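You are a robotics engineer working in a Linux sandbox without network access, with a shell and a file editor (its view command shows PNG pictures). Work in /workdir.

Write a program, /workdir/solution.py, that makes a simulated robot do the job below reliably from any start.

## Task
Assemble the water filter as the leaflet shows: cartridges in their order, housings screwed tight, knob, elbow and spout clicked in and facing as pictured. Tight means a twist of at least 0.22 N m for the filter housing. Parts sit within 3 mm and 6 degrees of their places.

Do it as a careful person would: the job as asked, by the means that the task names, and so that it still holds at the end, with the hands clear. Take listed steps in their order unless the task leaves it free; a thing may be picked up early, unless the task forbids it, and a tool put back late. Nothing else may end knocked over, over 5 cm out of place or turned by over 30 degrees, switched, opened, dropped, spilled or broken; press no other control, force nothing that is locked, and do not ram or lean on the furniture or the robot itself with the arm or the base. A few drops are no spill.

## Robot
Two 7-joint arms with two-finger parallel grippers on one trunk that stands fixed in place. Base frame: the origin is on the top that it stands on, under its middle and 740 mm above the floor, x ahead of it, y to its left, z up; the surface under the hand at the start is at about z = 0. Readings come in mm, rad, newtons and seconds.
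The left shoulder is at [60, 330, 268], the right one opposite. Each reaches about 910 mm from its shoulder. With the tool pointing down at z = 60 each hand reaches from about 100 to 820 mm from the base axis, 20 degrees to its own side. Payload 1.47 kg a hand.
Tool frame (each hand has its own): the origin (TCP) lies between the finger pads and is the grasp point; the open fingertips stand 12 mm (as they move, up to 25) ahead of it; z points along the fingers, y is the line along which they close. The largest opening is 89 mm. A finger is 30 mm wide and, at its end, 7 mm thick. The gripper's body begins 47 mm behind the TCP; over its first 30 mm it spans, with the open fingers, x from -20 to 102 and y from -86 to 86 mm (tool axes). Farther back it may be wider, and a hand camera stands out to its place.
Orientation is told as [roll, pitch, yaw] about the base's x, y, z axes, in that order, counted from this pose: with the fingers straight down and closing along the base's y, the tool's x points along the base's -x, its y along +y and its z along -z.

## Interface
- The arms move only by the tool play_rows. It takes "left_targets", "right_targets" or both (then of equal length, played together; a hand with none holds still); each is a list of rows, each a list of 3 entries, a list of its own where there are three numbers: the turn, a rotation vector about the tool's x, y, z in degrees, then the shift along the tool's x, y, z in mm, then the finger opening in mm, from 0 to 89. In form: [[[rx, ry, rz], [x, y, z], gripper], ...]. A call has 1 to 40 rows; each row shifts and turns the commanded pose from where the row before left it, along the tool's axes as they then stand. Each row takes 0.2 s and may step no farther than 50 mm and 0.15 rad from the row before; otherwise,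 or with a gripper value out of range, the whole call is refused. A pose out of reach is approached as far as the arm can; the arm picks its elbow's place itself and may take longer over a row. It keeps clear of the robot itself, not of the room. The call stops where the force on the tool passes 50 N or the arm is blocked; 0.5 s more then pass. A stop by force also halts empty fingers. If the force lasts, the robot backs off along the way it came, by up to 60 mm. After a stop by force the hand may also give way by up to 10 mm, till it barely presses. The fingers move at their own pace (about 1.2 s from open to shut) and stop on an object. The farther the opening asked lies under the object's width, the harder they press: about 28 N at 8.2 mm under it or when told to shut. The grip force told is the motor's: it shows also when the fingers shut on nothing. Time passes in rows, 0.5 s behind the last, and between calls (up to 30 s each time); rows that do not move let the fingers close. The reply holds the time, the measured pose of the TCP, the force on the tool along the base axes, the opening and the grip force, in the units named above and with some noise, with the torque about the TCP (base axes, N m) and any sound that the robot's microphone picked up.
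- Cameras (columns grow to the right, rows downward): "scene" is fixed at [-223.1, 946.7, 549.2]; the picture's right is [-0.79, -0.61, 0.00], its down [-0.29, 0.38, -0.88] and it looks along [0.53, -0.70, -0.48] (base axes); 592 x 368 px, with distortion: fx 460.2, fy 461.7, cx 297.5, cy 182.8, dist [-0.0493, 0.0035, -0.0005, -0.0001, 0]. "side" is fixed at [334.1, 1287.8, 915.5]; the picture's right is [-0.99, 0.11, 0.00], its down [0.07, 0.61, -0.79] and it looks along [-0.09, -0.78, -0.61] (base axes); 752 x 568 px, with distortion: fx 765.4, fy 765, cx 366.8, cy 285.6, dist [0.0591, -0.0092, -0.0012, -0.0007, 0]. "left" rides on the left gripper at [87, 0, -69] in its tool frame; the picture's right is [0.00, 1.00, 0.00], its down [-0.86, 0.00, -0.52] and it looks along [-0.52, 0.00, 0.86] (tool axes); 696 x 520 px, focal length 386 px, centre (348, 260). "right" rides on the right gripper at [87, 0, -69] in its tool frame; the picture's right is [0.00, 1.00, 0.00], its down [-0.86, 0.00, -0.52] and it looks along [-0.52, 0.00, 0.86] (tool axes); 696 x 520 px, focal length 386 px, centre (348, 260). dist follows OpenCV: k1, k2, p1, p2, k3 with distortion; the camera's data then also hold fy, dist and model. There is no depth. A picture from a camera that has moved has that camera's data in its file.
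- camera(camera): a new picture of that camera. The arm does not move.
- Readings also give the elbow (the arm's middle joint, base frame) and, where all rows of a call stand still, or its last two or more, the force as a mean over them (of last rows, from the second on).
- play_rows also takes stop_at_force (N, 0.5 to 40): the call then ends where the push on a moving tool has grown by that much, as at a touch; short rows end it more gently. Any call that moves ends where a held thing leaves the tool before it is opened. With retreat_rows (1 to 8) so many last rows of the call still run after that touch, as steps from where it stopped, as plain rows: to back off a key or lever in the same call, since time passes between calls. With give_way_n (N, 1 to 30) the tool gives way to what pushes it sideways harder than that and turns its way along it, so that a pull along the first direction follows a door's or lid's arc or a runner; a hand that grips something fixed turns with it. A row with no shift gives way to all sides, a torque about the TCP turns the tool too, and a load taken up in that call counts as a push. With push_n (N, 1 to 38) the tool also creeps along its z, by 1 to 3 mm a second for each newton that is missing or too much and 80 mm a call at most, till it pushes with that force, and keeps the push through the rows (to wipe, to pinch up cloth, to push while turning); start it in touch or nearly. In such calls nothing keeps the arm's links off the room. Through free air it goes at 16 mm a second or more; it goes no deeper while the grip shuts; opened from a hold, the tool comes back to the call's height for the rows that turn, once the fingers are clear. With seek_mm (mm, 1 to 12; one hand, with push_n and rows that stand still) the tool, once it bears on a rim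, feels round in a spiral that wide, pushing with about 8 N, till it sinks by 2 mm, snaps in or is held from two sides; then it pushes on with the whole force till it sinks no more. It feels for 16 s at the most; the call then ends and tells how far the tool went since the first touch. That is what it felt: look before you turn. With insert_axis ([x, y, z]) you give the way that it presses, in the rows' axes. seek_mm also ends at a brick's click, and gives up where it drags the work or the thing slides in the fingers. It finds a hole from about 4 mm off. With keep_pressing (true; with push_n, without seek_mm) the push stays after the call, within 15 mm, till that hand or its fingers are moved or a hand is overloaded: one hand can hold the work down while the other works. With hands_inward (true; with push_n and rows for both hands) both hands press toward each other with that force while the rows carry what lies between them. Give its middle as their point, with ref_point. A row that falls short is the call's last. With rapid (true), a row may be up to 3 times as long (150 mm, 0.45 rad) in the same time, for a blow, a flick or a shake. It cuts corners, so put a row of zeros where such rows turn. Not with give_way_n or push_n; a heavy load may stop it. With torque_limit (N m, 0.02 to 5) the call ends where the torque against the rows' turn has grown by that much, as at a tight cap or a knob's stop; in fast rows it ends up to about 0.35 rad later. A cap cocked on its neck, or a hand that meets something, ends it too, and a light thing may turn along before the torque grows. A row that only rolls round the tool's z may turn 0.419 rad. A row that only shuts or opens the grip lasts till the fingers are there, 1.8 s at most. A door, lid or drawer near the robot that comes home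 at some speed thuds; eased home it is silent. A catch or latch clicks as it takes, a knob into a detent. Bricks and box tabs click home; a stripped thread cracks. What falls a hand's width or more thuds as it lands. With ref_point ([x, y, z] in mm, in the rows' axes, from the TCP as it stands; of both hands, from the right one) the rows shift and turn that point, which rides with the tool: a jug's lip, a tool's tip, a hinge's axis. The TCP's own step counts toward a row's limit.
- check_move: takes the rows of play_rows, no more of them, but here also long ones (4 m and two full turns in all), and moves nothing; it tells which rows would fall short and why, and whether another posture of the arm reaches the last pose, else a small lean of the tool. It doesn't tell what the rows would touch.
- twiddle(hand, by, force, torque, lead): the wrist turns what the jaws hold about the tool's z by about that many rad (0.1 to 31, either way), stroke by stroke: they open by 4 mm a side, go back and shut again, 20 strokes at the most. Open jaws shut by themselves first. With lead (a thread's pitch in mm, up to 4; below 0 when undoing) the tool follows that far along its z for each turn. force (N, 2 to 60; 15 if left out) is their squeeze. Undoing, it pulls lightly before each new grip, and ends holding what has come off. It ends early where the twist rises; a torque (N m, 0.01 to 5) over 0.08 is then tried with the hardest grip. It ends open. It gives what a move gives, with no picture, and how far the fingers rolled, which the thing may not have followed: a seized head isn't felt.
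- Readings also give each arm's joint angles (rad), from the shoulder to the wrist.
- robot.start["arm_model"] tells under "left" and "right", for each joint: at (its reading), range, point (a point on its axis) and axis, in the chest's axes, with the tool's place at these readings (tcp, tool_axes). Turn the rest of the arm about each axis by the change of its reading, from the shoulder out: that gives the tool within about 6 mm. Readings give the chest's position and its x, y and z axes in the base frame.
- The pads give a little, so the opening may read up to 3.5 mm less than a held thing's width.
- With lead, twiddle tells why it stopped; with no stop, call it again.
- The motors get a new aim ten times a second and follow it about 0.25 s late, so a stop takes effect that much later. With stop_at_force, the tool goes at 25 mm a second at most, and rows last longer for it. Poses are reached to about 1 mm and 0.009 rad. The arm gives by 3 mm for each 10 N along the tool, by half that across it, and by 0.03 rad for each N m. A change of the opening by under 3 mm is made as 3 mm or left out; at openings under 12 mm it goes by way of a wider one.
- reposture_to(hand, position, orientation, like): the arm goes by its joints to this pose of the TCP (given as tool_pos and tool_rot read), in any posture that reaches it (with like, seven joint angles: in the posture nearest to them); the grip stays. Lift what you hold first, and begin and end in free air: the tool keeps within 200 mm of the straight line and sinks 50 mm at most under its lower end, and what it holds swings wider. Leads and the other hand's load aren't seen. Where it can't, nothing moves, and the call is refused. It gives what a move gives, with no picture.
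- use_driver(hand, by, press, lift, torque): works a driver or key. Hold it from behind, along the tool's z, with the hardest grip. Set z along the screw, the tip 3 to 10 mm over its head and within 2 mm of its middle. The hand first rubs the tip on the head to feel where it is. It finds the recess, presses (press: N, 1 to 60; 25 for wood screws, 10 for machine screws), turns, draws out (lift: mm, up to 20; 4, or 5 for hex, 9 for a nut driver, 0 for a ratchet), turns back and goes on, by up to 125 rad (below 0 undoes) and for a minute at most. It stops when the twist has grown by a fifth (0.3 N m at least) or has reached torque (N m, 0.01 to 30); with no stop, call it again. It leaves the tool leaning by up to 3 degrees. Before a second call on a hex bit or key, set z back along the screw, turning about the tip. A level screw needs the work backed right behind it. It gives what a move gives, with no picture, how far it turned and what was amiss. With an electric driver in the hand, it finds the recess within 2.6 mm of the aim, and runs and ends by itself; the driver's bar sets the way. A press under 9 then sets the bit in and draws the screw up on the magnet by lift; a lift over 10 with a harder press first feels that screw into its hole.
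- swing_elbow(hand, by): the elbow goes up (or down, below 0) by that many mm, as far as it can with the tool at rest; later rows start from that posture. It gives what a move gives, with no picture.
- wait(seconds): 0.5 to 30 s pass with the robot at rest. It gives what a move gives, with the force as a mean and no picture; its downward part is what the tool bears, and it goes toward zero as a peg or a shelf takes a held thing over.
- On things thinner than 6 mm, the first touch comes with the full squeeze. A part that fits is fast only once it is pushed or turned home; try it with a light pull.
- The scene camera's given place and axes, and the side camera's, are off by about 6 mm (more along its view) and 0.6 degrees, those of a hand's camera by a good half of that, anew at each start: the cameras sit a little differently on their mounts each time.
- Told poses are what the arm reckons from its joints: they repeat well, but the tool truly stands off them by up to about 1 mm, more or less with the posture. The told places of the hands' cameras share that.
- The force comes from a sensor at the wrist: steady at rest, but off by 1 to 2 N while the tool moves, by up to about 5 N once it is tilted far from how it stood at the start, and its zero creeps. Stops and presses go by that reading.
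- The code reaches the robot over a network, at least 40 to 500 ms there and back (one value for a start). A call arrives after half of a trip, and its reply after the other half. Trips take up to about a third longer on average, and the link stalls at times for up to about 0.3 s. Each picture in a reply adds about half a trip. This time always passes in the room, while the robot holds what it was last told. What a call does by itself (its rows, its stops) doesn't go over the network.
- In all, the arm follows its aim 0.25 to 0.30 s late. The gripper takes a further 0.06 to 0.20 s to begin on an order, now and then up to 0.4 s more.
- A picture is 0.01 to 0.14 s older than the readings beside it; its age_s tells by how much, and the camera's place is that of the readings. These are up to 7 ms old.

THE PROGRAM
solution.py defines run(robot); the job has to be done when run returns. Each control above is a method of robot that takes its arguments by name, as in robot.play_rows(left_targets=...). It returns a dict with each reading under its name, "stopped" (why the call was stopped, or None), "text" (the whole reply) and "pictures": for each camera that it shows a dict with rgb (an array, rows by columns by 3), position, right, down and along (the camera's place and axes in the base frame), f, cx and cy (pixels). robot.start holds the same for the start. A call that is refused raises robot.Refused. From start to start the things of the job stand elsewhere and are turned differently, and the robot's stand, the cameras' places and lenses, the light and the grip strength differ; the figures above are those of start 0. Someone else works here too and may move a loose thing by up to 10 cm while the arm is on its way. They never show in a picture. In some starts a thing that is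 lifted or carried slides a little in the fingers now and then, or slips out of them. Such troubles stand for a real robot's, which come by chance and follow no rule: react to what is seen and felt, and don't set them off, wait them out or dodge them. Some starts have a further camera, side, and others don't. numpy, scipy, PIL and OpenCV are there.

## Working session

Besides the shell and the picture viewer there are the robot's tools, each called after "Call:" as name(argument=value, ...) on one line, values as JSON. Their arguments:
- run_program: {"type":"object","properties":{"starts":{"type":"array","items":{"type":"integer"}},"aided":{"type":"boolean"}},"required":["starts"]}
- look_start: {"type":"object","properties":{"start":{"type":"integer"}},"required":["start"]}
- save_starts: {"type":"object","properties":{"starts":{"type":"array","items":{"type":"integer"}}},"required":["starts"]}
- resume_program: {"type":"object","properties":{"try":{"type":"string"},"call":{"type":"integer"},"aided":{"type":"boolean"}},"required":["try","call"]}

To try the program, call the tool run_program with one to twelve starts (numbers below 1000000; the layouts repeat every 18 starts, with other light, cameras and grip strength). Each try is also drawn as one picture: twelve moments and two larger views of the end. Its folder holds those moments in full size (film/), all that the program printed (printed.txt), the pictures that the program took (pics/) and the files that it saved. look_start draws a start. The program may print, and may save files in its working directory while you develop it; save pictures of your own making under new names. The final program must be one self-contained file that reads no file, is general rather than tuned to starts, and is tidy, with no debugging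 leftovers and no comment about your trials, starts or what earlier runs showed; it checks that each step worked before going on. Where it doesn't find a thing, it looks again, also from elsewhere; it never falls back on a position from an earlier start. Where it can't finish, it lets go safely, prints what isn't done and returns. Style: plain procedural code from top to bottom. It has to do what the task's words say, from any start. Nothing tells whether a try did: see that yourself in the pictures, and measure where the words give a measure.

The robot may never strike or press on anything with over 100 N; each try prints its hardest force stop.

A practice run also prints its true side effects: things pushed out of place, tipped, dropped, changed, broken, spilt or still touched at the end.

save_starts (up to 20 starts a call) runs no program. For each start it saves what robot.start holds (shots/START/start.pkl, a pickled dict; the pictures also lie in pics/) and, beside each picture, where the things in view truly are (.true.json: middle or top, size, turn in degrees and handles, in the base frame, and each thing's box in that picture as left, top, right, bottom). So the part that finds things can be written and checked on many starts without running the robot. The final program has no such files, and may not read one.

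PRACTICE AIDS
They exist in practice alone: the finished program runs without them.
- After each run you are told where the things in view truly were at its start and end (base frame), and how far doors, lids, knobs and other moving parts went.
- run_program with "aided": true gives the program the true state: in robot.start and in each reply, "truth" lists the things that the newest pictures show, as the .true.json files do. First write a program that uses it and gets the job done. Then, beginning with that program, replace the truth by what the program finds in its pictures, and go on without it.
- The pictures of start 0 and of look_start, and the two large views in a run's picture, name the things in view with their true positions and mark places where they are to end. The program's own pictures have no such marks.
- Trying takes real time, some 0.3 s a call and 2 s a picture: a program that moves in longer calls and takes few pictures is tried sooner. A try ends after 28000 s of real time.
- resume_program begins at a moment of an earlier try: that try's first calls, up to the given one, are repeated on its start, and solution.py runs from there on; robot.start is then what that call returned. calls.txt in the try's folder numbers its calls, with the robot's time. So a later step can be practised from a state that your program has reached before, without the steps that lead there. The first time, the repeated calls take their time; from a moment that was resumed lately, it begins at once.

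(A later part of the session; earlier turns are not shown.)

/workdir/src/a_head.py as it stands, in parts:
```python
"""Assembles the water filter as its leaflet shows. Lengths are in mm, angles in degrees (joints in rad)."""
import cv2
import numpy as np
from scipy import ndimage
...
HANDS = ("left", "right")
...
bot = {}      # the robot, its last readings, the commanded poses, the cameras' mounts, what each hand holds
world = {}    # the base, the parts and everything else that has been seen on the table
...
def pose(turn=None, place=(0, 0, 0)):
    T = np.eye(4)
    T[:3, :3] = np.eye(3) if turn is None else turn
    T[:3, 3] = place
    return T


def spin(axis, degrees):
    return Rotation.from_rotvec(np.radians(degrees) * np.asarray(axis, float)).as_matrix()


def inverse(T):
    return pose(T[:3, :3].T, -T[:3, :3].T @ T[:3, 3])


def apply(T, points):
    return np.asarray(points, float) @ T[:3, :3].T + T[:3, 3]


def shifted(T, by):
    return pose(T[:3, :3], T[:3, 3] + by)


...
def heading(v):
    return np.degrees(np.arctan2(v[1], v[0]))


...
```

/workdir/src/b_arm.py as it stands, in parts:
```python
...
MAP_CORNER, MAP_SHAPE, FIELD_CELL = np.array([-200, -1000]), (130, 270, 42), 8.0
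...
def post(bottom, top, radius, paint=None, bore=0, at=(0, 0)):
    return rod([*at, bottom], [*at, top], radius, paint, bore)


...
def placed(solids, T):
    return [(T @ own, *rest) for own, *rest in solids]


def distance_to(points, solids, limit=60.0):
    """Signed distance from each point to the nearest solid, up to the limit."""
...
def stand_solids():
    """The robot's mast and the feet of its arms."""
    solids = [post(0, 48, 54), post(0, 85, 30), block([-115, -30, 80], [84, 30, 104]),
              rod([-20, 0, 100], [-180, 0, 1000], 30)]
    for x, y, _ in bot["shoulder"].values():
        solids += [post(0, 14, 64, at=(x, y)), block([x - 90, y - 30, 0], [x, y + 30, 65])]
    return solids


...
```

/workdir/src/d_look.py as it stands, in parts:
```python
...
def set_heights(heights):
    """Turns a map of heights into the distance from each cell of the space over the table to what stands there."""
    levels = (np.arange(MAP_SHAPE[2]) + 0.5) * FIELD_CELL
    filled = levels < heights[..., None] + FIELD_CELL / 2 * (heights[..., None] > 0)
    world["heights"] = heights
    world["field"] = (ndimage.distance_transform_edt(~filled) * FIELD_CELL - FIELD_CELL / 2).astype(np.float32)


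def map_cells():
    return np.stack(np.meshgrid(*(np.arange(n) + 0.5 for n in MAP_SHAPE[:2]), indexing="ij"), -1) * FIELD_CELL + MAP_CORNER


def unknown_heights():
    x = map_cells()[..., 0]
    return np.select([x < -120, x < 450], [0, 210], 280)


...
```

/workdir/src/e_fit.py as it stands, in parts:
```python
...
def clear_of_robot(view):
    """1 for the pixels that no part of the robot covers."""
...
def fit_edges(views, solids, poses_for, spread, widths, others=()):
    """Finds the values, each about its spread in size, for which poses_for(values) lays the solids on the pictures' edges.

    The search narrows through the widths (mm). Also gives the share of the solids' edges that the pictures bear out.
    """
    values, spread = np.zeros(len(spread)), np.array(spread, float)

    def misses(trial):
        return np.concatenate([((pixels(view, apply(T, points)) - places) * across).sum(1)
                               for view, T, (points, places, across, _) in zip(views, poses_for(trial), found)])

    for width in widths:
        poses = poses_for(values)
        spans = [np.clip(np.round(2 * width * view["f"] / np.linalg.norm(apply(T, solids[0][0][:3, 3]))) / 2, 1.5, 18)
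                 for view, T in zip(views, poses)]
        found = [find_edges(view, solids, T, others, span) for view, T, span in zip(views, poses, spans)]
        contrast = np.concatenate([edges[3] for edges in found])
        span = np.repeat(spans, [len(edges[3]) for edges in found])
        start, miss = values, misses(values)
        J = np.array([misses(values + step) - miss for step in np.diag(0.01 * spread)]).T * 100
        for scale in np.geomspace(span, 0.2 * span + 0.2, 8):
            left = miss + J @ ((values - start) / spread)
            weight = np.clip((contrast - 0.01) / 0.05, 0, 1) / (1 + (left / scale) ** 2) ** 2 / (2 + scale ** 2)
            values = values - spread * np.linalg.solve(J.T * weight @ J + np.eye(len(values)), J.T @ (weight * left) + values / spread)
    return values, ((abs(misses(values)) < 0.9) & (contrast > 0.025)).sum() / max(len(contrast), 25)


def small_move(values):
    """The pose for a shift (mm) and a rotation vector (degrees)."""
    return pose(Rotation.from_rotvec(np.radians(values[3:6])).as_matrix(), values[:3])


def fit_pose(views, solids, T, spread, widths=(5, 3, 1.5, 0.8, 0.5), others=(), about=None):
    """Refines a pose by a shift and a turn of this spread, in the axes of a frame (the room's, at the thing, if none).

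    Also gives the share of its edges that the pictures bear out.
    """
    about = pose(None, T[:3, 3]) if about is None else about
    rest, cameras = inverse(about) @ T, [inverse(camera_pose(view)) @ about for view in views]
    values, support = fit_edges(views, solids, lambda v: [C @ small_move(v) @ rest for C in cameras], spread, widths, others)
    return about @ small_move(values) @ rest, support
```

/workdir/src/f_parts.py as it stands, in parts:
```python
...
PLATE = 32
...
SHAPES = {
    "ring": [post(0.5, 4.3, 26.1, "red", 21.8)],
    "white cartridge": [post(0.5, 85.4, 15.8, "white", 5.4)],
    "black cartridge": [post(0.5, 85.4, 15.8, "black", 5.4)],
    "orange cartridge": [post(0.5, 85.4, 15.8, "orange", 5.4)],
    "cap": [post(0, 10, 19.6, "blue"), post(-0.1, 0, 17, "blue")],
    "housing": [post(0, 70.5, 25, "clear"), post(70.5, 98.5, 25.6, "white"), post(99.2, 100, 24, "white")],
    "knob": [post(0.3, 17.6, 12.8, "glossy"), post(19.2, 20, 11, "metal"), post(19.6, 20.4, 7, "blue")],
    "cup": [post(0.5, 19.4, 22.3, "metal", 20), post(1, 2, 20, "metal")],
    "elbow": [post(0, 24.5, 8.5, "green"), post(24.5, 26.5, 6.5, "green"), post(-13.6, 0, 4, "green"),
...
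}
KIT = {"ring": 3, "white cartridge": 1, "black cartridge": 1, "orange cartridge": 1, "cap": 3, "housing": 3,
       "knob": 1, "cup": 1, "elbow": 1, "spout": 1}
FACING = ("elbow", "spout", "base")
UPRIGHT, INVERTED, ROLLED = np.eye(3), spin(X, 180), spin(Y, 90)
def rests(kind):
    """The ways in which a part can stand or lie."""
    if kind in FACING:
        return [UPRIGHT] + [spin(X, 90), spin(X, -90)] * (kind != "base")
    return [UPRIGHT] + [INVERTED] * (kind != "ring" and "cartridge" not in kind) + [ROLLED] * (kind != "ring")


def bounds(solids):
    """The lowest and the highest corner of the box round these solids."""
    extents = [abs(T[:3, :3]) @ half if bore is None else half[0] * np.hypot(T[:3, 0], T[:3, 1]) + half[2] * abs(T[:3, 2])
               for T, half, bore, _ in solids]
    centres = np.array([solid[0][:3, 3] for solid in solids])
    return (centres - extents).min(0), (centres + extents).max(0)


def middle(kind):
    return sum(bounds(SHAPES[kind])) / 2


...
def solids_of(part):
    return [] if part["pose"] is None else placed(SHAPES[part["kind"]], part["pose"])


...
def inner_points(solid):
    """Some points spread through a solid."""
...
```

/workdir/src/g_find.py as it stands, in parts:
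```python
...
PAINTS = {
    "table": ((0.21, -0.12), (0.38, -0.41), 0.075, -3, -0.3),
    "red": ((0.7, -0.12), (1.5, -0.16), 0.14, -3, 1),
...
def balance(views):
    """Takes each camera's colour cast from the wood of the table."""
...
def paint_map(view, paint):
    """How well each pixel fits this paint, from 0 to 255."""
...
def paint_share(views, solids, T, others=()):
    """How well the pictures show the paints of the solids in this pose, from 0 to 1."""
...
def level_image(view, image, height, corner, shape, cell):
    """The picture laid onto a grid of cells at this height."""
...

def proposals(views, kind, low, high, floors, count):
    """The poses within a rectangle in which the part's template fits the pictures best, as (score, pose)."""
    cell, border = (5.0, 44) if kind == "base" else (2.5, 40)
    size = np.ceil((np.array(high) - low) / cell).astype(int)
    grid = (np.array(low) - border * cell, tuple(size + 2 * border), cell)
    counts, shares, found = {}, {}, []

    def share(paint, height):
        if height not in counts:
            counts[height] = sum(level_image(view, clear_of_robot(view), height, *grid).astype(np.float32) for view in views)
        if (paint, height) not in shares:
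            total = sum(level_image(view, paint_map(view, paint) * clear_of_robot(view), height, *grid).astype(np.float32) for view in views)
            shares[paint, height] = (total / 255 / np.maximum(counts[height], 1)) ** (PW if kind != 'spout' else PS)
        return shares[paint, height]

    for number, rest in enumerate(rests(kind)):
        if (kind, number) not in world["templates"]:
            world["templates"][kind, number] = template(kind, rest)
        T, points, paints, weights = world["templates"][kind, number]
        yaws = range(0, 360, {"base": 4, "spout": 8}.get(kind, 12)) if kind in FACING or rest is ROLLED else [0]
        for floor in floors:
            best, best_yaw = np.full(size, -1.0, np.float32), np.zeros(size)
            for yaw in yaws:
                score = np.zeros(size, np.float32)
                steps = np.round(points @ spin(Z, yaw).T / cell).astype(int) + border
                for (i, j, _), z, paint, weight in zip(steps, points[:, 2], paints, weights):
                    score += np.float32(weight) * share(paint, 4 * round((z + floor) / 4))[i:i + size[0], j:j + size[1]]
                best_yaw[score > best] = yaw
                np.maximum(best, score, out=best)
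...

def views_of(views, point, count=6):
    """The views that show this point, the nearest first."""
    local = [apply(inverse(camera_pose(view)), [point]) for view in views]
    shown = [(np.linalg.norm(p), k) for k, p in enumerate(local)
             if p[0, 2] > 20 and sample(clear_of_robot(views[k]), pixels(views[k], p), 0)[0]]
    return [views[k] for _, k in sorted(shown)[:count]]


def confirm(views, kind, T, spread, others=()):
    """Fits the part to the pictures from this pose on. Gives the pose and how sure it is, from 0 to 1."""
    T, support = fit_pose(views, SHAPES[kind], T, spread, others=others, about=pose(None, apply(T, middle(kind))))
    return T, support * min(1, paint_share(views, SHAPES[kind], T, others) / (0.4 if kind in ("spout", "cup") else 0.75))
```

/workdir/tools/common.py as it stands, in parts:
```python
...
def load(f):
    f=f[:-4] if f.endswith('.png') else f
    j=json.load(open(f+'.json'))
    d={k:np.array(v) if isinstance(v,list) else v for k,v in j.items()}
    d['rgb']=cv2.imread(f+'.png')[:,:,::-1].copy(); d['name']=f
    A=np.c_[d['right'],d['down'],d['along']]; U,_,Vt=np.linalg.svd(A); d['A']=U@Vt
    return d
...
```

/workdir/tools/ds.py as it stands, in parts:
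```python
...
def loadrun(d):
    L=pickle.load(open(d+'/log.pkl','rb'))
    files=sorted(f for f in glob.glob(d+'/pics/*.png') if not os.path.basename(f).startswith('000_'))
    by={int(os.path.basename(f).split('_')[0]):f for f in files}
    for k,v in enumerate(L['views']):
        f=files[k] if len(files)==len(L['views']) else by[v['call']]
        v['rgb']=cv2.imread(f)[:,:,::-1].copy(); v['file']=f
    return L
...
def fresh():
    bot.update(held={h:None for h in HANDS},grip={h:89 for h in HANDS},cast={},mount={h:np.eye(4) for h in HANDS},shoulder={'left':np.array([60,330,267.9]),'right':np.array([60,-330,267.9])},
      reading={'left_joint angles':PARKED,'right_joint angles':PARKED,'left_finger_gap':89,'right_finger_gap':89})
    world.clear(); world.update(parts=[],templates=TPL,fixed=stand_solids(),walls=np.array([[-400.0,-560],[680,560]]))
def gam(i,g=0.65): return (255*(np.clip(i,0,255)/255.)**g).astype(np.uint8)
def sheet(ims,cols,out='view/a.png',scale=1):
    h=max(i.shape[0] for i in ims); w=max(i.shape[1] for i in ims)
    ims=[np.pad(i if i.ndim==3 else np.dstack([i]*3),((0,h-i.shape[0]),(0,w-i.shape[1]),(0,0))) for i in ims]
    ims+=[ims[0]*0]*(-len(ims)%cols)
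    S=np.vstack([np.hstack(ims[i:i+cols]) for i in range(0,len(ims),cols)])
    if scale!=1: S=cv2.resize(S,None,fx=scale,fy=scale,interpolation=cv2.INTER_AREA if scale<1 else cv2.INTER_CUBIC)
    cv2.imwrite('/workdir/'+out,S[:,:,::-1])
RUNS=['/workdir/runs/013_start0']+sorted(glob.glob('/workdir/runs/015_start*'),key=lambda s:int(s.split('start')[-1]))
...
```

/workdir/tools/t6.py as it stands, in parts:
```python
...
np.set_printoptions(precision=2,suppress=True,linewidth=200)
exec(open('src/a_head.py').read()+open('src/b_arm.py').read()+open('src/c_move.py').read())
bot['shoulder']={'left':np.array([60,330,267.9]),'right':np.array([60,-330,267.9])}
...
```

View /workdir/view/a.png

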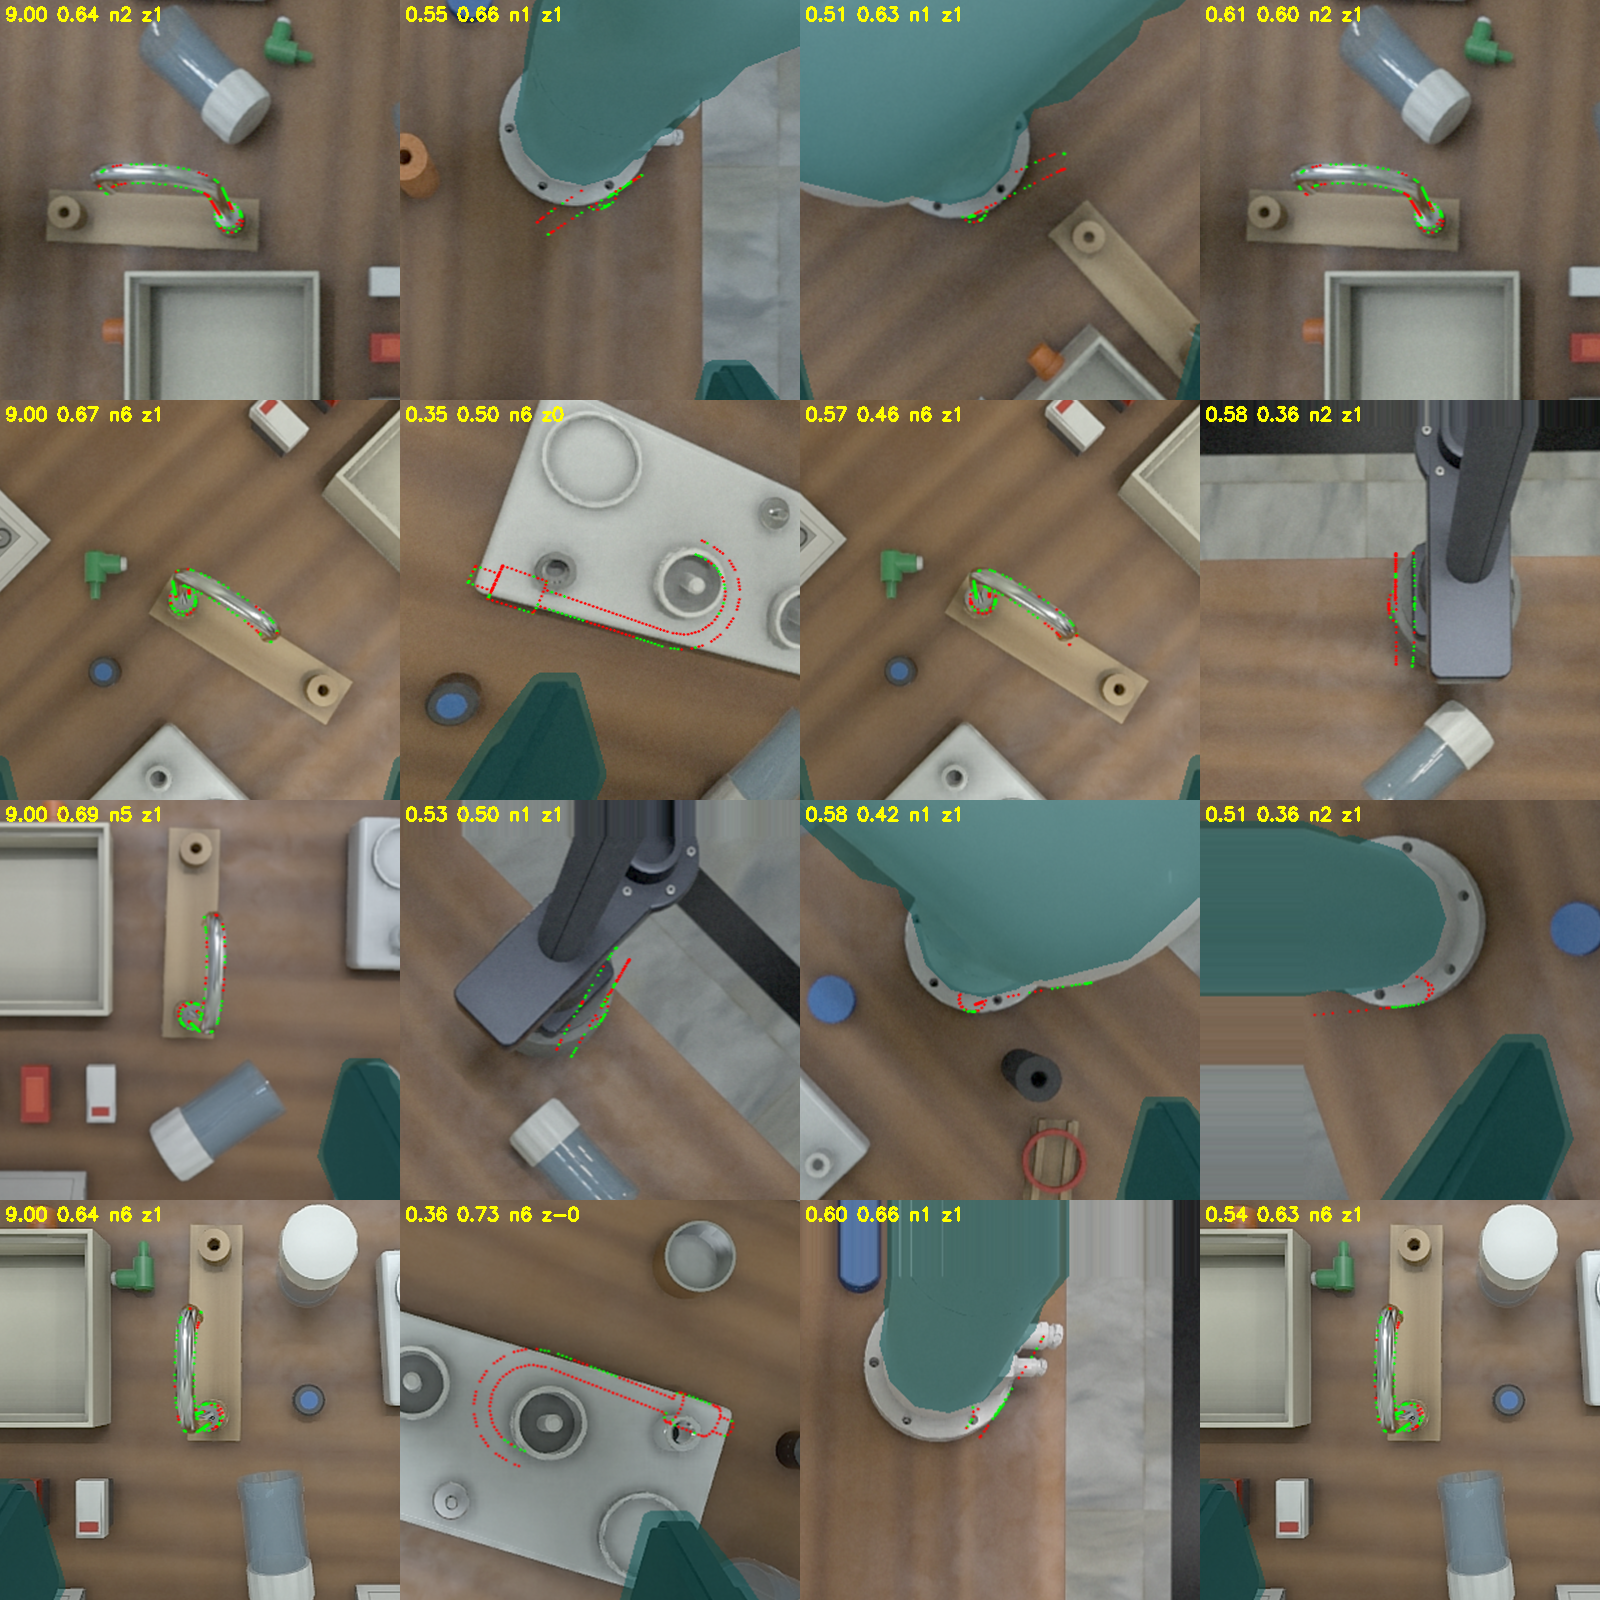

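```bash
cd /workdir && python - <<'E'
s=open('src/e_fit.py').read()
s=s.replace('''The search narrows through the widths (mm). Also gives the share of the solids' edges that the pictures bear out.''','''The search narrows through the widths (mm). Also tells for each point on the solids' edges whether it is borne out.''')
s=s.replace("return values, ((abs(misses(values)) < 0.9) & (contrast > 0.025)).sum() / max(len(contrast), 25)","return values, (abs(misses(values)) < 0.9) & (contrast > 0.025)")
s=s.replace('''"""Refines a pose by a shift and a turn of this spread, in the axes of a frame (the room's, at the thing, if none).

    Also gives the share of its edges that the pictures bear out.
    """
    about = pose(None, T[:3, 3]) if about is None else about
''','''"""Refines a pose by a shift and a turn of this spread, in the axes of a frame (the room's, at the thing, if none)."""
    about = pose(None, apply(T, sum(bounds(solids)) / 2)) if about is None else about
''')
s=s.replace("values, support = fit_edges","values, borne = fit_edges").replace("@ rest, support","@ rest, borne")
open('src/e_fit.py','w').write(s)
s=open('src/f_parts.py').read()
s=s.replace('''        return [UPRIGHT] + [spin(X, 90), spin(X, -90)] * (kind != "base")
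    return [UPRIGHT] + [INVERTED] * (kind != "ring" and "cartridge" not in kind) + [ROLLED] * (kind != "ring")''','''        return [spin(Z, yaw) @ spin(X, roll) for yaw in (0, 180) for roll in ((0,) if kind == "base" else (0, 90, -90))]
    if kind == "ring" or "cartridge" in kind:
        return [UPRIGHT] + [ROLLED] * (kind != "ring")
    return [UPRIGHT, INVERTED, ROLLED, ROLLED.T]''')
s=s.replace('"""The ways in which a part can stand or lie."""','"""The ways in which a part can stand or lie, each of them turned by up to half a turn about the vertical."""')
s=s.replace('''post(0.3, 17.6, 12.8, "glossy"), post(19.2, 20, 11, "metal"), post(19.6, 20.4, 7, "blue")''','''post(0.4, 17.8, 12.9, "glossy"), post(19.2, 20.1, 11, "metal"), post(19.6, 20.3, 7.1, "blue")''')
open('src/f_parts.py','w').write(s)
s=open('src/b_arm.py').read()
s=s.replace("solids += [post(0, 14, 64, at=(x, y)), block","solids += [post(0, 14, 64, at=(x, y)), post(0, 190, 46, at=(x, y)), block")
open('src/b_arm.py','w').write(s)
s=open('src/g_find.py').read()
s=s.replace("(total / 255 / np.maximum(counts[height], 1)) ** (PW if kind != 'spout' else PS)","(total / 255 / np.maximum(counts[height], least)) ** (1.5 if paint == \"chrome\" else 3)")
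s=s.replace("    counts, shares, found = {}, {}, []\n","    counts, shares, found, least = {}, {}, [], 1.3 if len(views) > 4 else 1\n")
s=s.replace('''yaws = range(0, 360, {"base": 4, "spout": 8}.get(kind, 12)) if kind in FACING or rest is ROLLED else [0]''','''yaws = range(0, 180, {"base": 4, "spout": 7}.get(kind, 12)) if kind in FACING or abs(rest[2, 2]) < 0.5 else [0]''')
s=s[:s.index("def confirm")]+'''def confirm(views, kind, T, spread, others=(), about=None, widths=(5, 3, 1.5, 0.8, 0.5)):
    """Fits a part to the pictures from this pose on. Gives the pose, how sure it is (0 to 1) and how much was seen."""
    T, borne = fit_pose(views, SHAPES[kind], T, spread, widths, others, about)
    painted = paint_share(views, SHAPES[kind], T, others) / (0.4 if kind in ("spout", "cup") else 0.75)
    return T, borne.sum() / max(len(borne), 30) * min(1, painted), len(borne) / len(views)


def overlaps(kind, T, solids):
    points = np.vstack([inner_points(solid) for solid in placed(SHAPES[kind], T)])
    return (distance_to(points, solids) < -1).mean() > 0.08


def sightings(views, kind, low, high, floors, known, count):
    """The places in a rectangle where the pictures show such a part apart from the known solids: (sureness, pose), best first."""
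    offered = [p for p in proposals(views, kind, low, high, floors, count + 6) if not overlaps(kind, p[1], known + world["fixed"])]
    spread = [3, 3, 0.5, 1, 1, 5] if len(floors) == 1 else [3, 3, 3, 6, 6, 6]
    fitted = []
    for score, T in sorted(offered, key=lambda proposal: -proposal[0])[:2 * count + 8]:
        near = views_of(views, apply(T, middle(kind)))
        if near:
            close = [solid for solid in known if np.linalg.norm((solid[0] - T)[:2, 3]) < 150 + solid[1].max()]
            fitted.append(confirm(near, kind, T, spread, close))
    found = []
    for T, sure, seen in sorted(fitted, key=lambda fit: -fit[1] * fit[2] ** 0.25):
        if sure > 0.3 and not overlaps(kind, T, [solid for _, other in found for solid in placed(SHAPES[kind], other)]):
            found.append((sure, T))
    return sorted(found, key=lambda sighting: -sighting[0])


def calibrate(hand, views, base):
    """Finds how a hand's camera sits on its mount, from pictures of the base. Gives the base's pose and how sure it is."""
    views = views_of([view for view in views if view["hand"] == hand], apply(base, [0, 0, PLATE]), 9)

    def poses_for(values):
        T = base @ small_move([*values[6:8], 0, 0, 0, values[8]])
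        return [inverse(shifted(view["told"], off) @ small_move(values[:6])) @ T for view, off in zip(views, values[9:].reshape(-1, 3))]

    spread = np.r_[5, 5, 5, 0.5, 0.5, 0.5, 10, 10, 3, np.full(3 * len(views), 0.3)]
    values, borne = fit_edges(views, SHAPES["base"], poses_for, spread, (14, 10, 6, 4, 3, 2, 1.5, 1))
    bot["mount"][hand] = small_move(values[:6])
    return base @ small_move([*values[6:8], 0, 0, 0, values[8]]), borne.mean()


def map_room(views):
    """Finds the table's extent and how high other things may stand on it: space is free where wood shows through it."""
    wood = [(cv2.GaussianBlur(paint_map(view, "table"), (0, 0), 2.5) > 170) * clear_of_robot(view) for view in views]
    grid = (MAP_CORNER, MAP_SHAPE[:2], FIELD_CELL)
    free = np.dstack([sum(level_image(view, seen, level * FIELD_CELL + 1, *grid) for view, seen in zip(views, wood)) > 0
                      for level in range(MAP_SHAPE[2])])
    cells = map_cells()
    table = cells[ndimage.binary_opening(free[..., 0], np.ones((3, 3)))]
    low, high = np.percentile(table, [0.2, 99.8], axis=0)
    world["walls"] = np.array([[-400, min(low[1], -560)], [max(high[0], 680), max(high[1], 560)]])
    heights = np.where(free.any(2), free.argmax(2), MAP_SHAPE[2]) * FIELD_CELL
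    heights = np.minimum(heights, unknown_heights())
    known = world["fixed"] + [solid for part in world["parts"] for solid in solids_of(part)]
    beside = np.min([distance_to(np.c_[cells.reshape(-1, 2), np.full(heights.size, z)], known) for z in (10, 25, 90)], 0) < 14
    heights[beside.reshape(heights.shape) | (cells[..., 0] < low[0] + 20)] = 0
    heights = ndimage.grey_opening(heights, (2, 2))
    set_heights(heights)


'''
open('src/g_find.py','w').write(s)
s=open('src/d_look.py').read()
s=s.replace("return np.select([x < -120, x < 450], [0, 210], 280)","return np.select([x < -120, x < 450], [0, 210], 280)")
open('src/d_look.py','w').write(s)
E
sed -i 's/world.clear(); world.update/world.clear(); world.update/' tools/ds.py
cat > tools/t11.py <<'E'
exec(open('/workdir/tools/ds.py').read())
GT=pickle.load(open('view/gt.pkl','rb')); CAL=pickle.load(open('view/cal.pkl','rb')); ims=[]; OUT={}
for d in RUNS[int(sys.argv[1])::int(sys.argv[2])]:
    L=loadrun(d); fresh(); V=[v for v in L['views'] if v['tag'] in('survey','cal')]; t0=time.time(); balance(V[:5])
    S=[]
    for sc,T in sorted(proposals(V[:5],'base',np.array([120,-500]),np.array([560,700]),[0],3),key=lambda p:-p[0])[:4]:
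        W=views_of(V[:5],T[:3,3],1)
        if W: S.append((*confirm(W,'base',T,[8,8,6,1,1,3],widths=(12,8,5,3,2,1.5)),sc))
    B,s,_,sc=max(S,key=lambda x:x[1]); print(d[-7:],'base',[(round(float(x[3]),2),round(float(x[1]),2)) for x in S],(B-GT[d][0][1])[:3,3],end=' ')
    B=pose(spin(Z,heading(B[:3,0])),[*B[:2,3],0]); balance(V)
    for k,h in enumerate(HANDS):
        B,s=calibrate(h,V,B); print(h[0],round(s,2),(bot['mount'][h]-small_move(CAL[d][0][6*k:6*k+6]))[:3,3],end=' ')
    for v in V: v.pop('unmasked',0)
    world['parts']=[{'kind':'base','pose':B}]; t1=time.time(); print(round(t1-t0,1)); txt=''
    for kind,n in KIT.items():
        known=[s for p in world['parts'] for s in solids_of(p)]
        F=sightings(V,kind,B[:2,3]-[330,520],B[:2,3]+[330,520],{'ring':[11],'spout':[10]}.get(kind,[0]),known,n)
        txt+=' '+kind[:4]
        for k,(q,T) in enumerate(F[:n+1]):
            e,a=min((np.linalg.norm(apply(T,middle(kind))-apply(G,middle(kind))),np.degrees(np.arccos(min(1,T[:3,2]@G[:3,2])))) for kk,G,s in GT[d] if kk==kind)
            txt+=(' %.2f'%q+('' if e<3 and a<10 else '~' if e<15 else '!')) if k<n else ' (%.2f)'%q
        world['parts']+=[{'kind':kind,'pose':T} for q,T in F[:n]]
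    t2=time.time(); map_room(V); print(txt,round(t2-t1,1),round(time.time()-t2,1),world['walls'].ravel())
    H=world['heights']; im=cv2.applyColorMap(np.clip(np.sqrt(H/336)*255,0,255).astype(np.uint8),cv2.COLORMAP_TURBO)[:,:,::-1]*(H>0)[...,None]
    c=map_cells(); ks=[s for p in world['parts'] for s in solids_of(p)]+world['fixed']
    m=np.min([distance_to(np.c_[c.reshape(-1,2),np.full(H.size,z)],ks) for z in(8,13,25)],0).reshape(H.shape)<2
    im=np.where(m[...,None],255,im).astype(np.uint8)
    ims.append(cv2.resize(im[::-1,::-1],None,fx=3,fy=3,interpolation=0)); pickle.dump(dict(world=dict(world,templates={}),mount=bot['mount'],cast=bot['cast']),open('view/world_%s.pkl'%d.split('start')[-1],'wb'))
sheet(ims,2,out='view/a%s.png'%sys.argv[1])
E
python tools/t11.py 0 2 > /tmp/a.txt & python tools/t11.py 1 2; wait; cat /tmp/a.txt
```

```text
_start2 base [(0.99, 0.89), (0.99, 0.21), (0.86, 0.17), (0.76, 0.43)] [ 0.63  1.79 -4.79] l 0.9 [ 0.19  0.03 -0.14] r 0.83 [ 0.08 -0.18 -0.04] 3.8
 ring 0.93 0.92 0.91 whit 0.99 (0.37) blac 0.93 oran 0.97 cap 0.86 0.82 0.82 hous 0.74 0.72 0.72 knob 0.61 (0.37) cup 0.84~ (0.81) elbo 0.72 spou 0.62 (0.44) 14.4 0.9 [-400. -756.  740. 1028.]
_start4 base [(1.0, 0.86), (1.0, 0.27), (0.84, 0.19), (0.75, 0.18)] [0.15 1.66 6.38] l 0.83 [-0.03 -0.18  0.05] r 0.88 [ 0.32 -0.2  -0.28] 3.7
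 ring 0.89 0.86 0.85 whit 0.70 blac 0.89 oran 0.92 cap 0.89 0.84 0.75 hous 0.77 0.73 0.68 knob 0.66 (0.35) cup 0.65~ (0.33) elbo 0.72 spou 0.66 (0.56) 11.3 0.9 [-400.  -831.7  692.   884. ]
_start7 base [(0.98, 0.87), (0.97, 0.18), (0.82, 0.17), (0.71, 0.27)] [ 1.07 -3.94 -5.97] l 0.87 [-0.18 -0.37 -0.24] r 0.86 [-0.11  0.01  0.06] 7.0
 ring 0.91 0.89 0.88 (0.31) whit 0.94 (0.46) blac 0.78 oran 0.82 cap 0.95 0.77 0.74 hous 0.75 0.74 0.66 (0.38) knob 0.30! cup 0.78~ (0.34) elbo 0.74 spou 0.64 (0.33) 11.9 1.0 [-400. -700.  740. 1156.]
_start9 base [(0.99, 0.9), (0.99, 0.13), (0.86, 0.11), (0.74, 0.27)] [0.73 0.27 0.19] l 0.89 [-0.02  0.01 -0.24] r 0.91 [-0.6  -0.23 -0.28] 3.8
 ring 0.97 0.96 0.94 (0.33) whit 0.66 (0.47) blac 0.62 oran 0.94 cap 0.78 0.75 0.73 hous 0.71 0.69 0.59 (0.45) knob 0.41! (0.31) cup 0.77~ (0.41) elbo 0.70 spou 0.56 (0.35) 11.3 0.9 [-400.   -668.    740.   1038.91]
start14 base [(0.99, 0.86), (0.99, 0.2), (0.84, 0.29), (0.84, 0.18)] [ 1.4  -2.69 -0.17] l 0.9 [ 0.03 -0.12 -0.05] r 0.89 [ 0.15 -0.31 -0.33] 3.1
 ring 0.96 0.94 0.92 whit 0.89 (0.47) blac 0.99 oran 0.97 cap 0.98 0.95 0.91 hous 0.80 0.80 0.79 knob 0.35! cup 0.90~ (0.46) elbo 0.77 spou 0.68 (0.43) 11.5 1.0 [-400. -796.  740.  988.]
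_start0 base [(0.98, 0.24), (0.98, 0.87), (0.76, 0.29), (0.75, 0.18)] [-1.78  1.88 -1.57] l 0.89 [-0.21 -0.09 -0.13] r 0.88 [ 0.43  0.33 -0.06] 3.7
 ring 0.97 0.96 0.95 whit 0.93 (0.53) blac 0.98 oran 0.92 cap 0.94 0.94 0.86 hous 0.81 0.79 0.79 (0.34) knob 0.68 (0.44) cup 0.92~ (0.40) elbo 0.80 spou 0.67 14.8 0.9 [-400. -660.  692. 1092.]
_start3 base [(0.98, 0.89), (0.97, 0.14), (0.75, 0.45), (0.72, 0.16)] [ 2.25 -3.8   3.03] l 0.9 [-0.01  0.12 -0.06] r 0.85 [-0.13  0.15 -0.05] 3.9
 ring 0.94 0.94 0.92 whit 0.84 (0.56) blac 0.97 oran 0.95 cap 0.89 0.88 0.85 hous 0.79 0.73 0.70 (0.31) knob 0.60 (0.35) cup 0.88~ (0.43) elbo 0.69 spou 0.67 (0.58) 11.3 1.0 [-400. -772.  740. 1020.]
_start5 base [(0.92, 0.78), (0.92, 0.19), (0.84, 0.18), (0.84, 0.19)] [0.8  1.45 9.  ] l 0.87 [-0.1   0.39 -0.26] r 0.85 [ 0.02  0.04 -0.17] 8.0
 ring 0.93 0.93 0.90 whit 0.90 blac 1.00 oran 0.90 cap 0.88 0.85 0.84 hous 0.73 0.72 0.62 knob 0.67 (0.39) cup 0.88~ (0.33) elbo 0.77 spou 0.75 (0.38) 11.5 0.9 [-400.   -660.    740.   1030.85]
_start8 base [(1.0, 0.25), (1.0, 0.84), (0.86, 0.2), (0.74, 0.39)] [-1.24 -0.12  1.81] l 0.87 [-0.34 -0.35 -0.25] r 0.86 [ 0.05 -0.15 -0.02] 4.8
 ring 0.92 0.92 0.88 whit 0.93 (0.34) blac 0.99 oran 0.96 cap 0.94 0.92 0.91 hous 0.81 0.71 0.68 (0.33) knob 0.41! cup 0.90~ (0.30) elbo 0.83 spou 0.62 (0.39) 11.3 1.2 [-400. -684.  740. 1044.]
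start10 base [(1.0, 0.82), (1.0, 0.15), (0.75, 0.22), (0.74, 0.19)] [ 1.01  0.34 -1.51] l 0.84 [-0.   -0.02  0.04] r 0.86 [ 0.07 -0.68 -0.15] 3.2
 ring 0.91 0.90 0.86 whit 0.87 (0.32) blac 0.93 oran 0.93 cap 0.94 0.79 hous 0.78 0.68 0.66 knob 0.40! (0.36) cup 0.70~ (0.69) elbo 0.45~ (0.39) spou 0.56 (0.38) 10.4 0.9 [-400. -668.  740. 1050.]
start15 base [(0.98, 0.19), (0.98, 0.85), (0.75, 0.19), (0.74, 0.33)] [-0.96  0.1  -4.76] l 0.87 [-0.03  0.25 -0.22] r 0.89 [ 0.29 -0.27  0.1 ] 2.0
 ring 0.89 0.89 0.83 whit 0.75 (0.40) blac 0.72 oran 0.85 cap 0.84 0.83 0.73 hous 0.83 0.68~ 0.60 (0.39) knob 0.61 (0.41) cup 0.93~ (0.43) elbo 0.75 spou 0.47 (0.34) 11.6 0.9 [-400. -692.  740. 1156.]
```

View /workdir/view/a0.png

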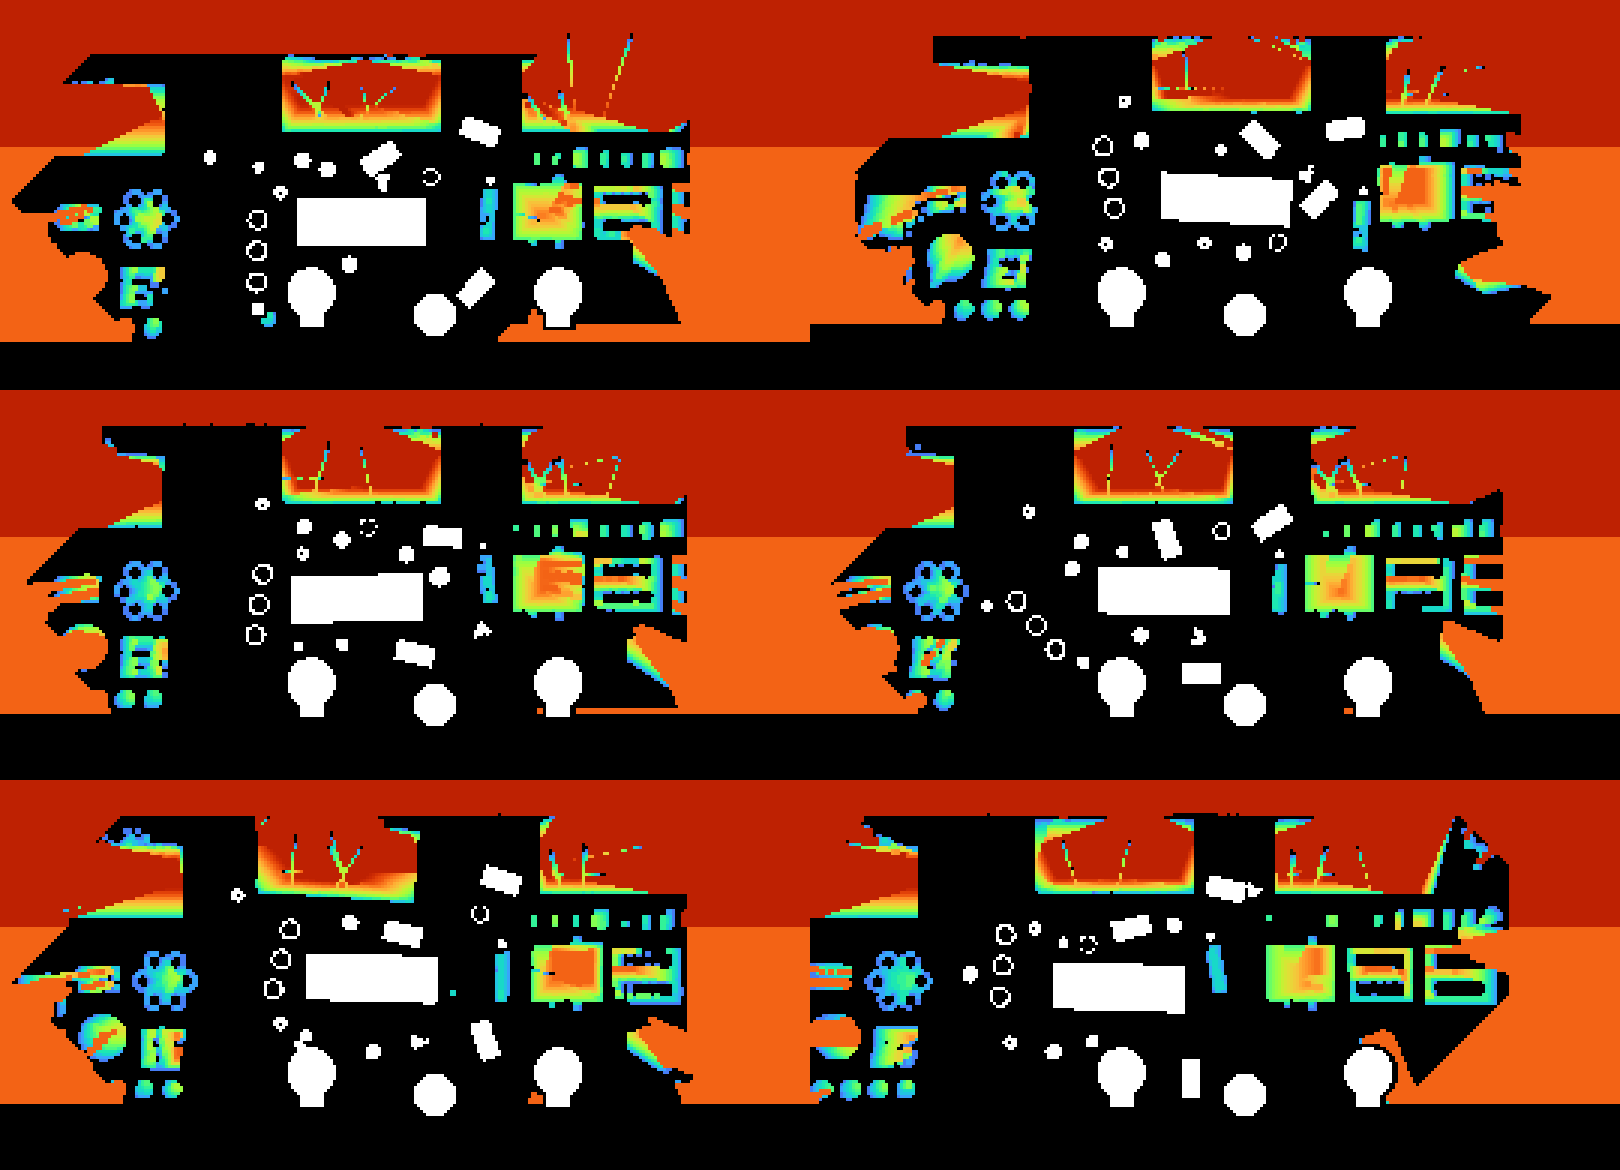

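```bash
cd /workdir && python - <<'E'
s=open('src/f_parts.py').read()
s=s.replace('''[post(0.5, 19.4, 22.3, "metal", 20), post(1, 2, 20, "metal")]''','''[post(1.2, 19.4, 22.3, "metal", 20), post(0.3, 1.2, 22.3, "metal")]''')
s=s.replace('''KIT = {"ring": 3, "white cartridge": 1, "black cartridge": 1, "orange cartridge": 1, "cap": 3, "housing": 3,
       "knob": 1, "cup": 1, "elbow": 1, "spout": 1}''','''KIT = {"ring": 3, "housing": 3, "orange cartridge": 1, "black cartridge": 1, "white cartridge": 1, "elbow": 1,
       "cap": 3, "knob": 1, "cup": 1, "spout": 1}''')
open('src/f_parts.py','w').write(s)
s=open('src/g_find.py').read()
s=s.replace("0.075, -3, -0.3)","0.075, -1.65, -0.3)")
s=s.replace('''def proposals(views, kind, low, high, floors, count):
    """The poses within a rectangle in which the part's template fits the pictures best, as (score, pose)."""''','''def overlaps(kind, T, solids):
    points = np.vstack([inner_points(solid) for solid in placed(SHAPES[kind], T)])
    return (distance_to(points, solids) < -1).mean() > 0.08


def proposals(views, kind, low, high, floors, known, count):
    """For each way of resting, the poses in a rectangle and apart from the known solids where the template fits best."""''')
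old=s[s.index("        for floor in floors:"):s.index("def views_of")]
new='''        peaks = []
        for floor in floors:
            best, best_yaw = np.full(size, -1.0, np.float32), np.zeros(size)
            for yaw in yaws:
                score = np.zeros(size, np.float32)
                steps = np.round(points @ spin(Z, yaw).T / cell).astype(int) + border
                for (i, j, _), z, paint, weight in zip(steps, points[:, 2], paints, weights):
                    score += np.float32(weight) * share(paint, 4 * round((z + floor) / 4))[i:i + size[0], j:j + size[1]]
                best_yaw[score > best] = yaw
                np.maximum(best, score, out=best)
            peaks += [(best[i, j], best_yaw[i, j], [*(low + (np.array([i, j]) + 0.5) * cell), floor])
                      for i, j in np.argwhere((best == ndimage.maximum_filter(best, 9)) & (best > 0.12))]
        poses = (pose(spin(Z, yaw), place) @ T for _, yaw, place in sorted(peaks, reverse=True)[:60])
        found += islice((T for T in poses if not overlaps(kind, T, known)), count)
    return found


'''
s=s.replace(old,new)
old=s[s.index("def overlaps",s.index("def confirm")):s.index("def calibrate")]
new='''def sightings(views, kind, low, high, floors, known, count):
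    """The places in a rectangle where the pictures show such a part apart from the known solids: (sureness, pose), best first."""
    spread = [3, 3, 0.5, 1, 1, 5] if len(floors) == 1 else [3, 3, 3, 8, 8, 8]
    fitted, found = [], []
    for T in proposals(views, kind, low, high, floors, known + world["fixed"], count + len(floors) + 1):
        near = views_of(views, apply(T, middle(kind)))
        if near:
            close = [solid for solid in known if np.linalg.norm((solid[0] - T)[:2, 3]) < 150 + solid[1].max()]
            fitted.append(confirm(near, kind, T, spread, close))
    for T, sure, seen in sorted(fitted, key=lambda fit: -fit[1] * fit[2] ** 0.25):
        if sure > 0.3 and all(np.linalg.norm(apply(T - other, middle(kind))[:2]) > 30 for _, other in found):
            found.append((sure, T))
    return sorted(found, key=lambda sighting: -sighting[0])


def find(views, kind, low, high, known, count, floor=None):
    """Up to so many sightings of a part: on its usual floor or, failing that, also lying on other things."""
    floor = {"ring": 11, "spout": 10}.get(kind, 0) if floor is None else floor
    found = sightings(views, kind, low, high, [floor], known, count)[:count]
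    if len(found) < count or found[-1][0] < 0.52:
        for sure, T in sightings(views, kind, low, high, [0, 11, PLATE], known, count):
            rivals = [k for k, (_, other) in enumerate(found) if np.linalg.norm(apply(T - other, middle(kind))[:2]) < 30]
            if all(sure > found[k][0] + 0.06 for k in rivals):
                found = [sighting for k, sighting in enumerate(found) if k not in rivals] + [(sure - 0.06, T)]
    return sorted(found, key=lambda sighting: -sighting[0])[:count]


'''
s=s.replace(old,new)
s=s.replace("    heights = np.minimum(heights, unknown_heights())\n","    heights = ndimage.grey_closing(np.minimum(heights, unknown_heights()), (3, 3))\n")
s=s.replace("    heights = ndimage.grey_opening(heights, (2, 2))\n    set_heights(heights)","    set_heights(ndimage.grey_opening(heights, (2, 2)))")
open('src/g_find.py','w').write(s)
s=open('src/a_head.py').read()
s=s.replace("import cv2\n","from itertools import islice, product\n\nimport cv2\n")
open('src/a_head.py','w').write(s)
s=open('tools/t11.py').read()
s=s.replace("for sc,T in sorted(proposals(V[:5],'base',np.array([120,-500]),np.array([560,700]),[0],3),key=lambda p:-p[0])[:4]:","for T in proposals(V[:5],'base',np.array([120,-500]),np.array([560,700]),[0],[],2):\n        sc=0")
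s=s.replace("F=sightings(V,kind,B[:2,3]-[330,520],B[:2,3]+[330,520],{'ring':[11],'spout':[10]}.get(kind,[0]),known,n)","F=find(V,kind,B[:2,3]-[330,520],B[:2,3]+[330,520],known,n)")
s=s.replace("'base',[(round(float(x[3]),2),round(float(x[1]),2)) for x in S]","'base',np.round([x[1] for x in S],2)")
open('tools/t11.py','w').write(s)
E
python tools/t11.py 0 2 > /tmp/a.txt & python tools/t11.py 1 2 | grep -v base; wait; grep -v base /tmp/a.txt
```

```text
 ring 0.93 0.92 0.91 hous 0.74 0.72 0.72 oran 0.97 blac 0.93 whit 0.99 elbo 0.72 cap 0.86 0.82 0.82 knob 0.61 cup 0.80 spou 0.62 16.2 1.0 [-400. -756.  740. 1028.]
 ring 0.89 0.86 0.85 hous 0.77 0.73 0.68 oran 0.92 blac 0.89 whit 0.70 elbo 0.72 cap 0.89 0.84 0.75 knob 0.66 cup 0.81~ spou 0.66 12.6 0.9 [-400. -828.  692.  884.]
 ring 0.91 0.89 0.88 hous 0.75 0.74 0.66 oran 0.82 blac 0.78 whit 0.94 elbo 0.74 cap 0.95 0.77 0.74 knob 0.33! cup 0.79 spou 0.64 13.8 0.9 [-400. -700.  740. 1156.]
 ring 0.97 0.96 0.94 hous 0.71 0.69 0.59 oran 0.94 blac 0.62 whit 0.66 elbo 0.70 cap 0.78 0.75 0.73 knob 0.41! cup 0.75 spou 0.66! 13.7 1.0 [-400. -668.  740. 1044.]
 ring 0.96 0.94 0.92 hous 0.80 0.80 0.79 oran 0.97 blac 0.99 whit 0.89 elbo 0.77 cap 0.98 0.95 0.91 knob 0.38! cup 0.84 spou 0.68 14.0 0.9 [-400. -796.  740.  988.]
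 ring 0.97 0.96 0.95 hous 0.81 0.79 0.79 oran 0.92 blac 0.98 whit 0.93 elbo 0.80 cap 0.94 0.94 0.86 knob 0.68 cup 0.87 spou 0.67 16.8 0.9 [-400.   -665.78  692.   1092.  ]
 ring 0.94 0.94 0.92 hous 0.79 0.73 0.70 oran 0.95 blac 0.97 whit 0.84 elbo 0.69 cap 0.89 0.88 0.85 knob 0.60 cup 0.85 spou 0.67 11.7 0.9 [-400. -772.  740. 1020.]
 ring 0.93 0.93 0.90 hous 0.73 0.72 0.62 oran 0.90 blac 1.00 whit 0.90 elbo 0.77 cap 0.88 0.85 0.84 knob 0.67 cup 0.83 spou 0.75 12.5 0.9 [-400. -660.  740. 1036.]
 ring 0.92 0.92 0.88 hous 0.81 0.71 0.68 oran 0.96 blac 0.99 whit 0.93 elbo 0.83 cap 0.94 0.92 0.91 knob 0.41! cup 0.86 spou 0.62 15.1 1.0 [-400. -676.  740. 1044.]
 ring 0.91 0.90 0.86 hous 0.78 0.68 0.66 oran 0.93 blac 0.93 whit 0.87 elbo 0.66 cap 0.94 0.79 knob 0.50! cup 0.72 spou 0.56 21.3 1.0 [-400. -660.  740. 1052.]
 ring 0.89 0.89 0.83 hous 0.83 0.68~ 0.60 oran 0.85 blac 0.72 whit 0.75 elbo 0.75 cap 0.84 0.83 0.73 knob 0.61 cup 0.96~ spou 0.48! 18.4 1.0 [-400. -684.  740. 1156.]
```

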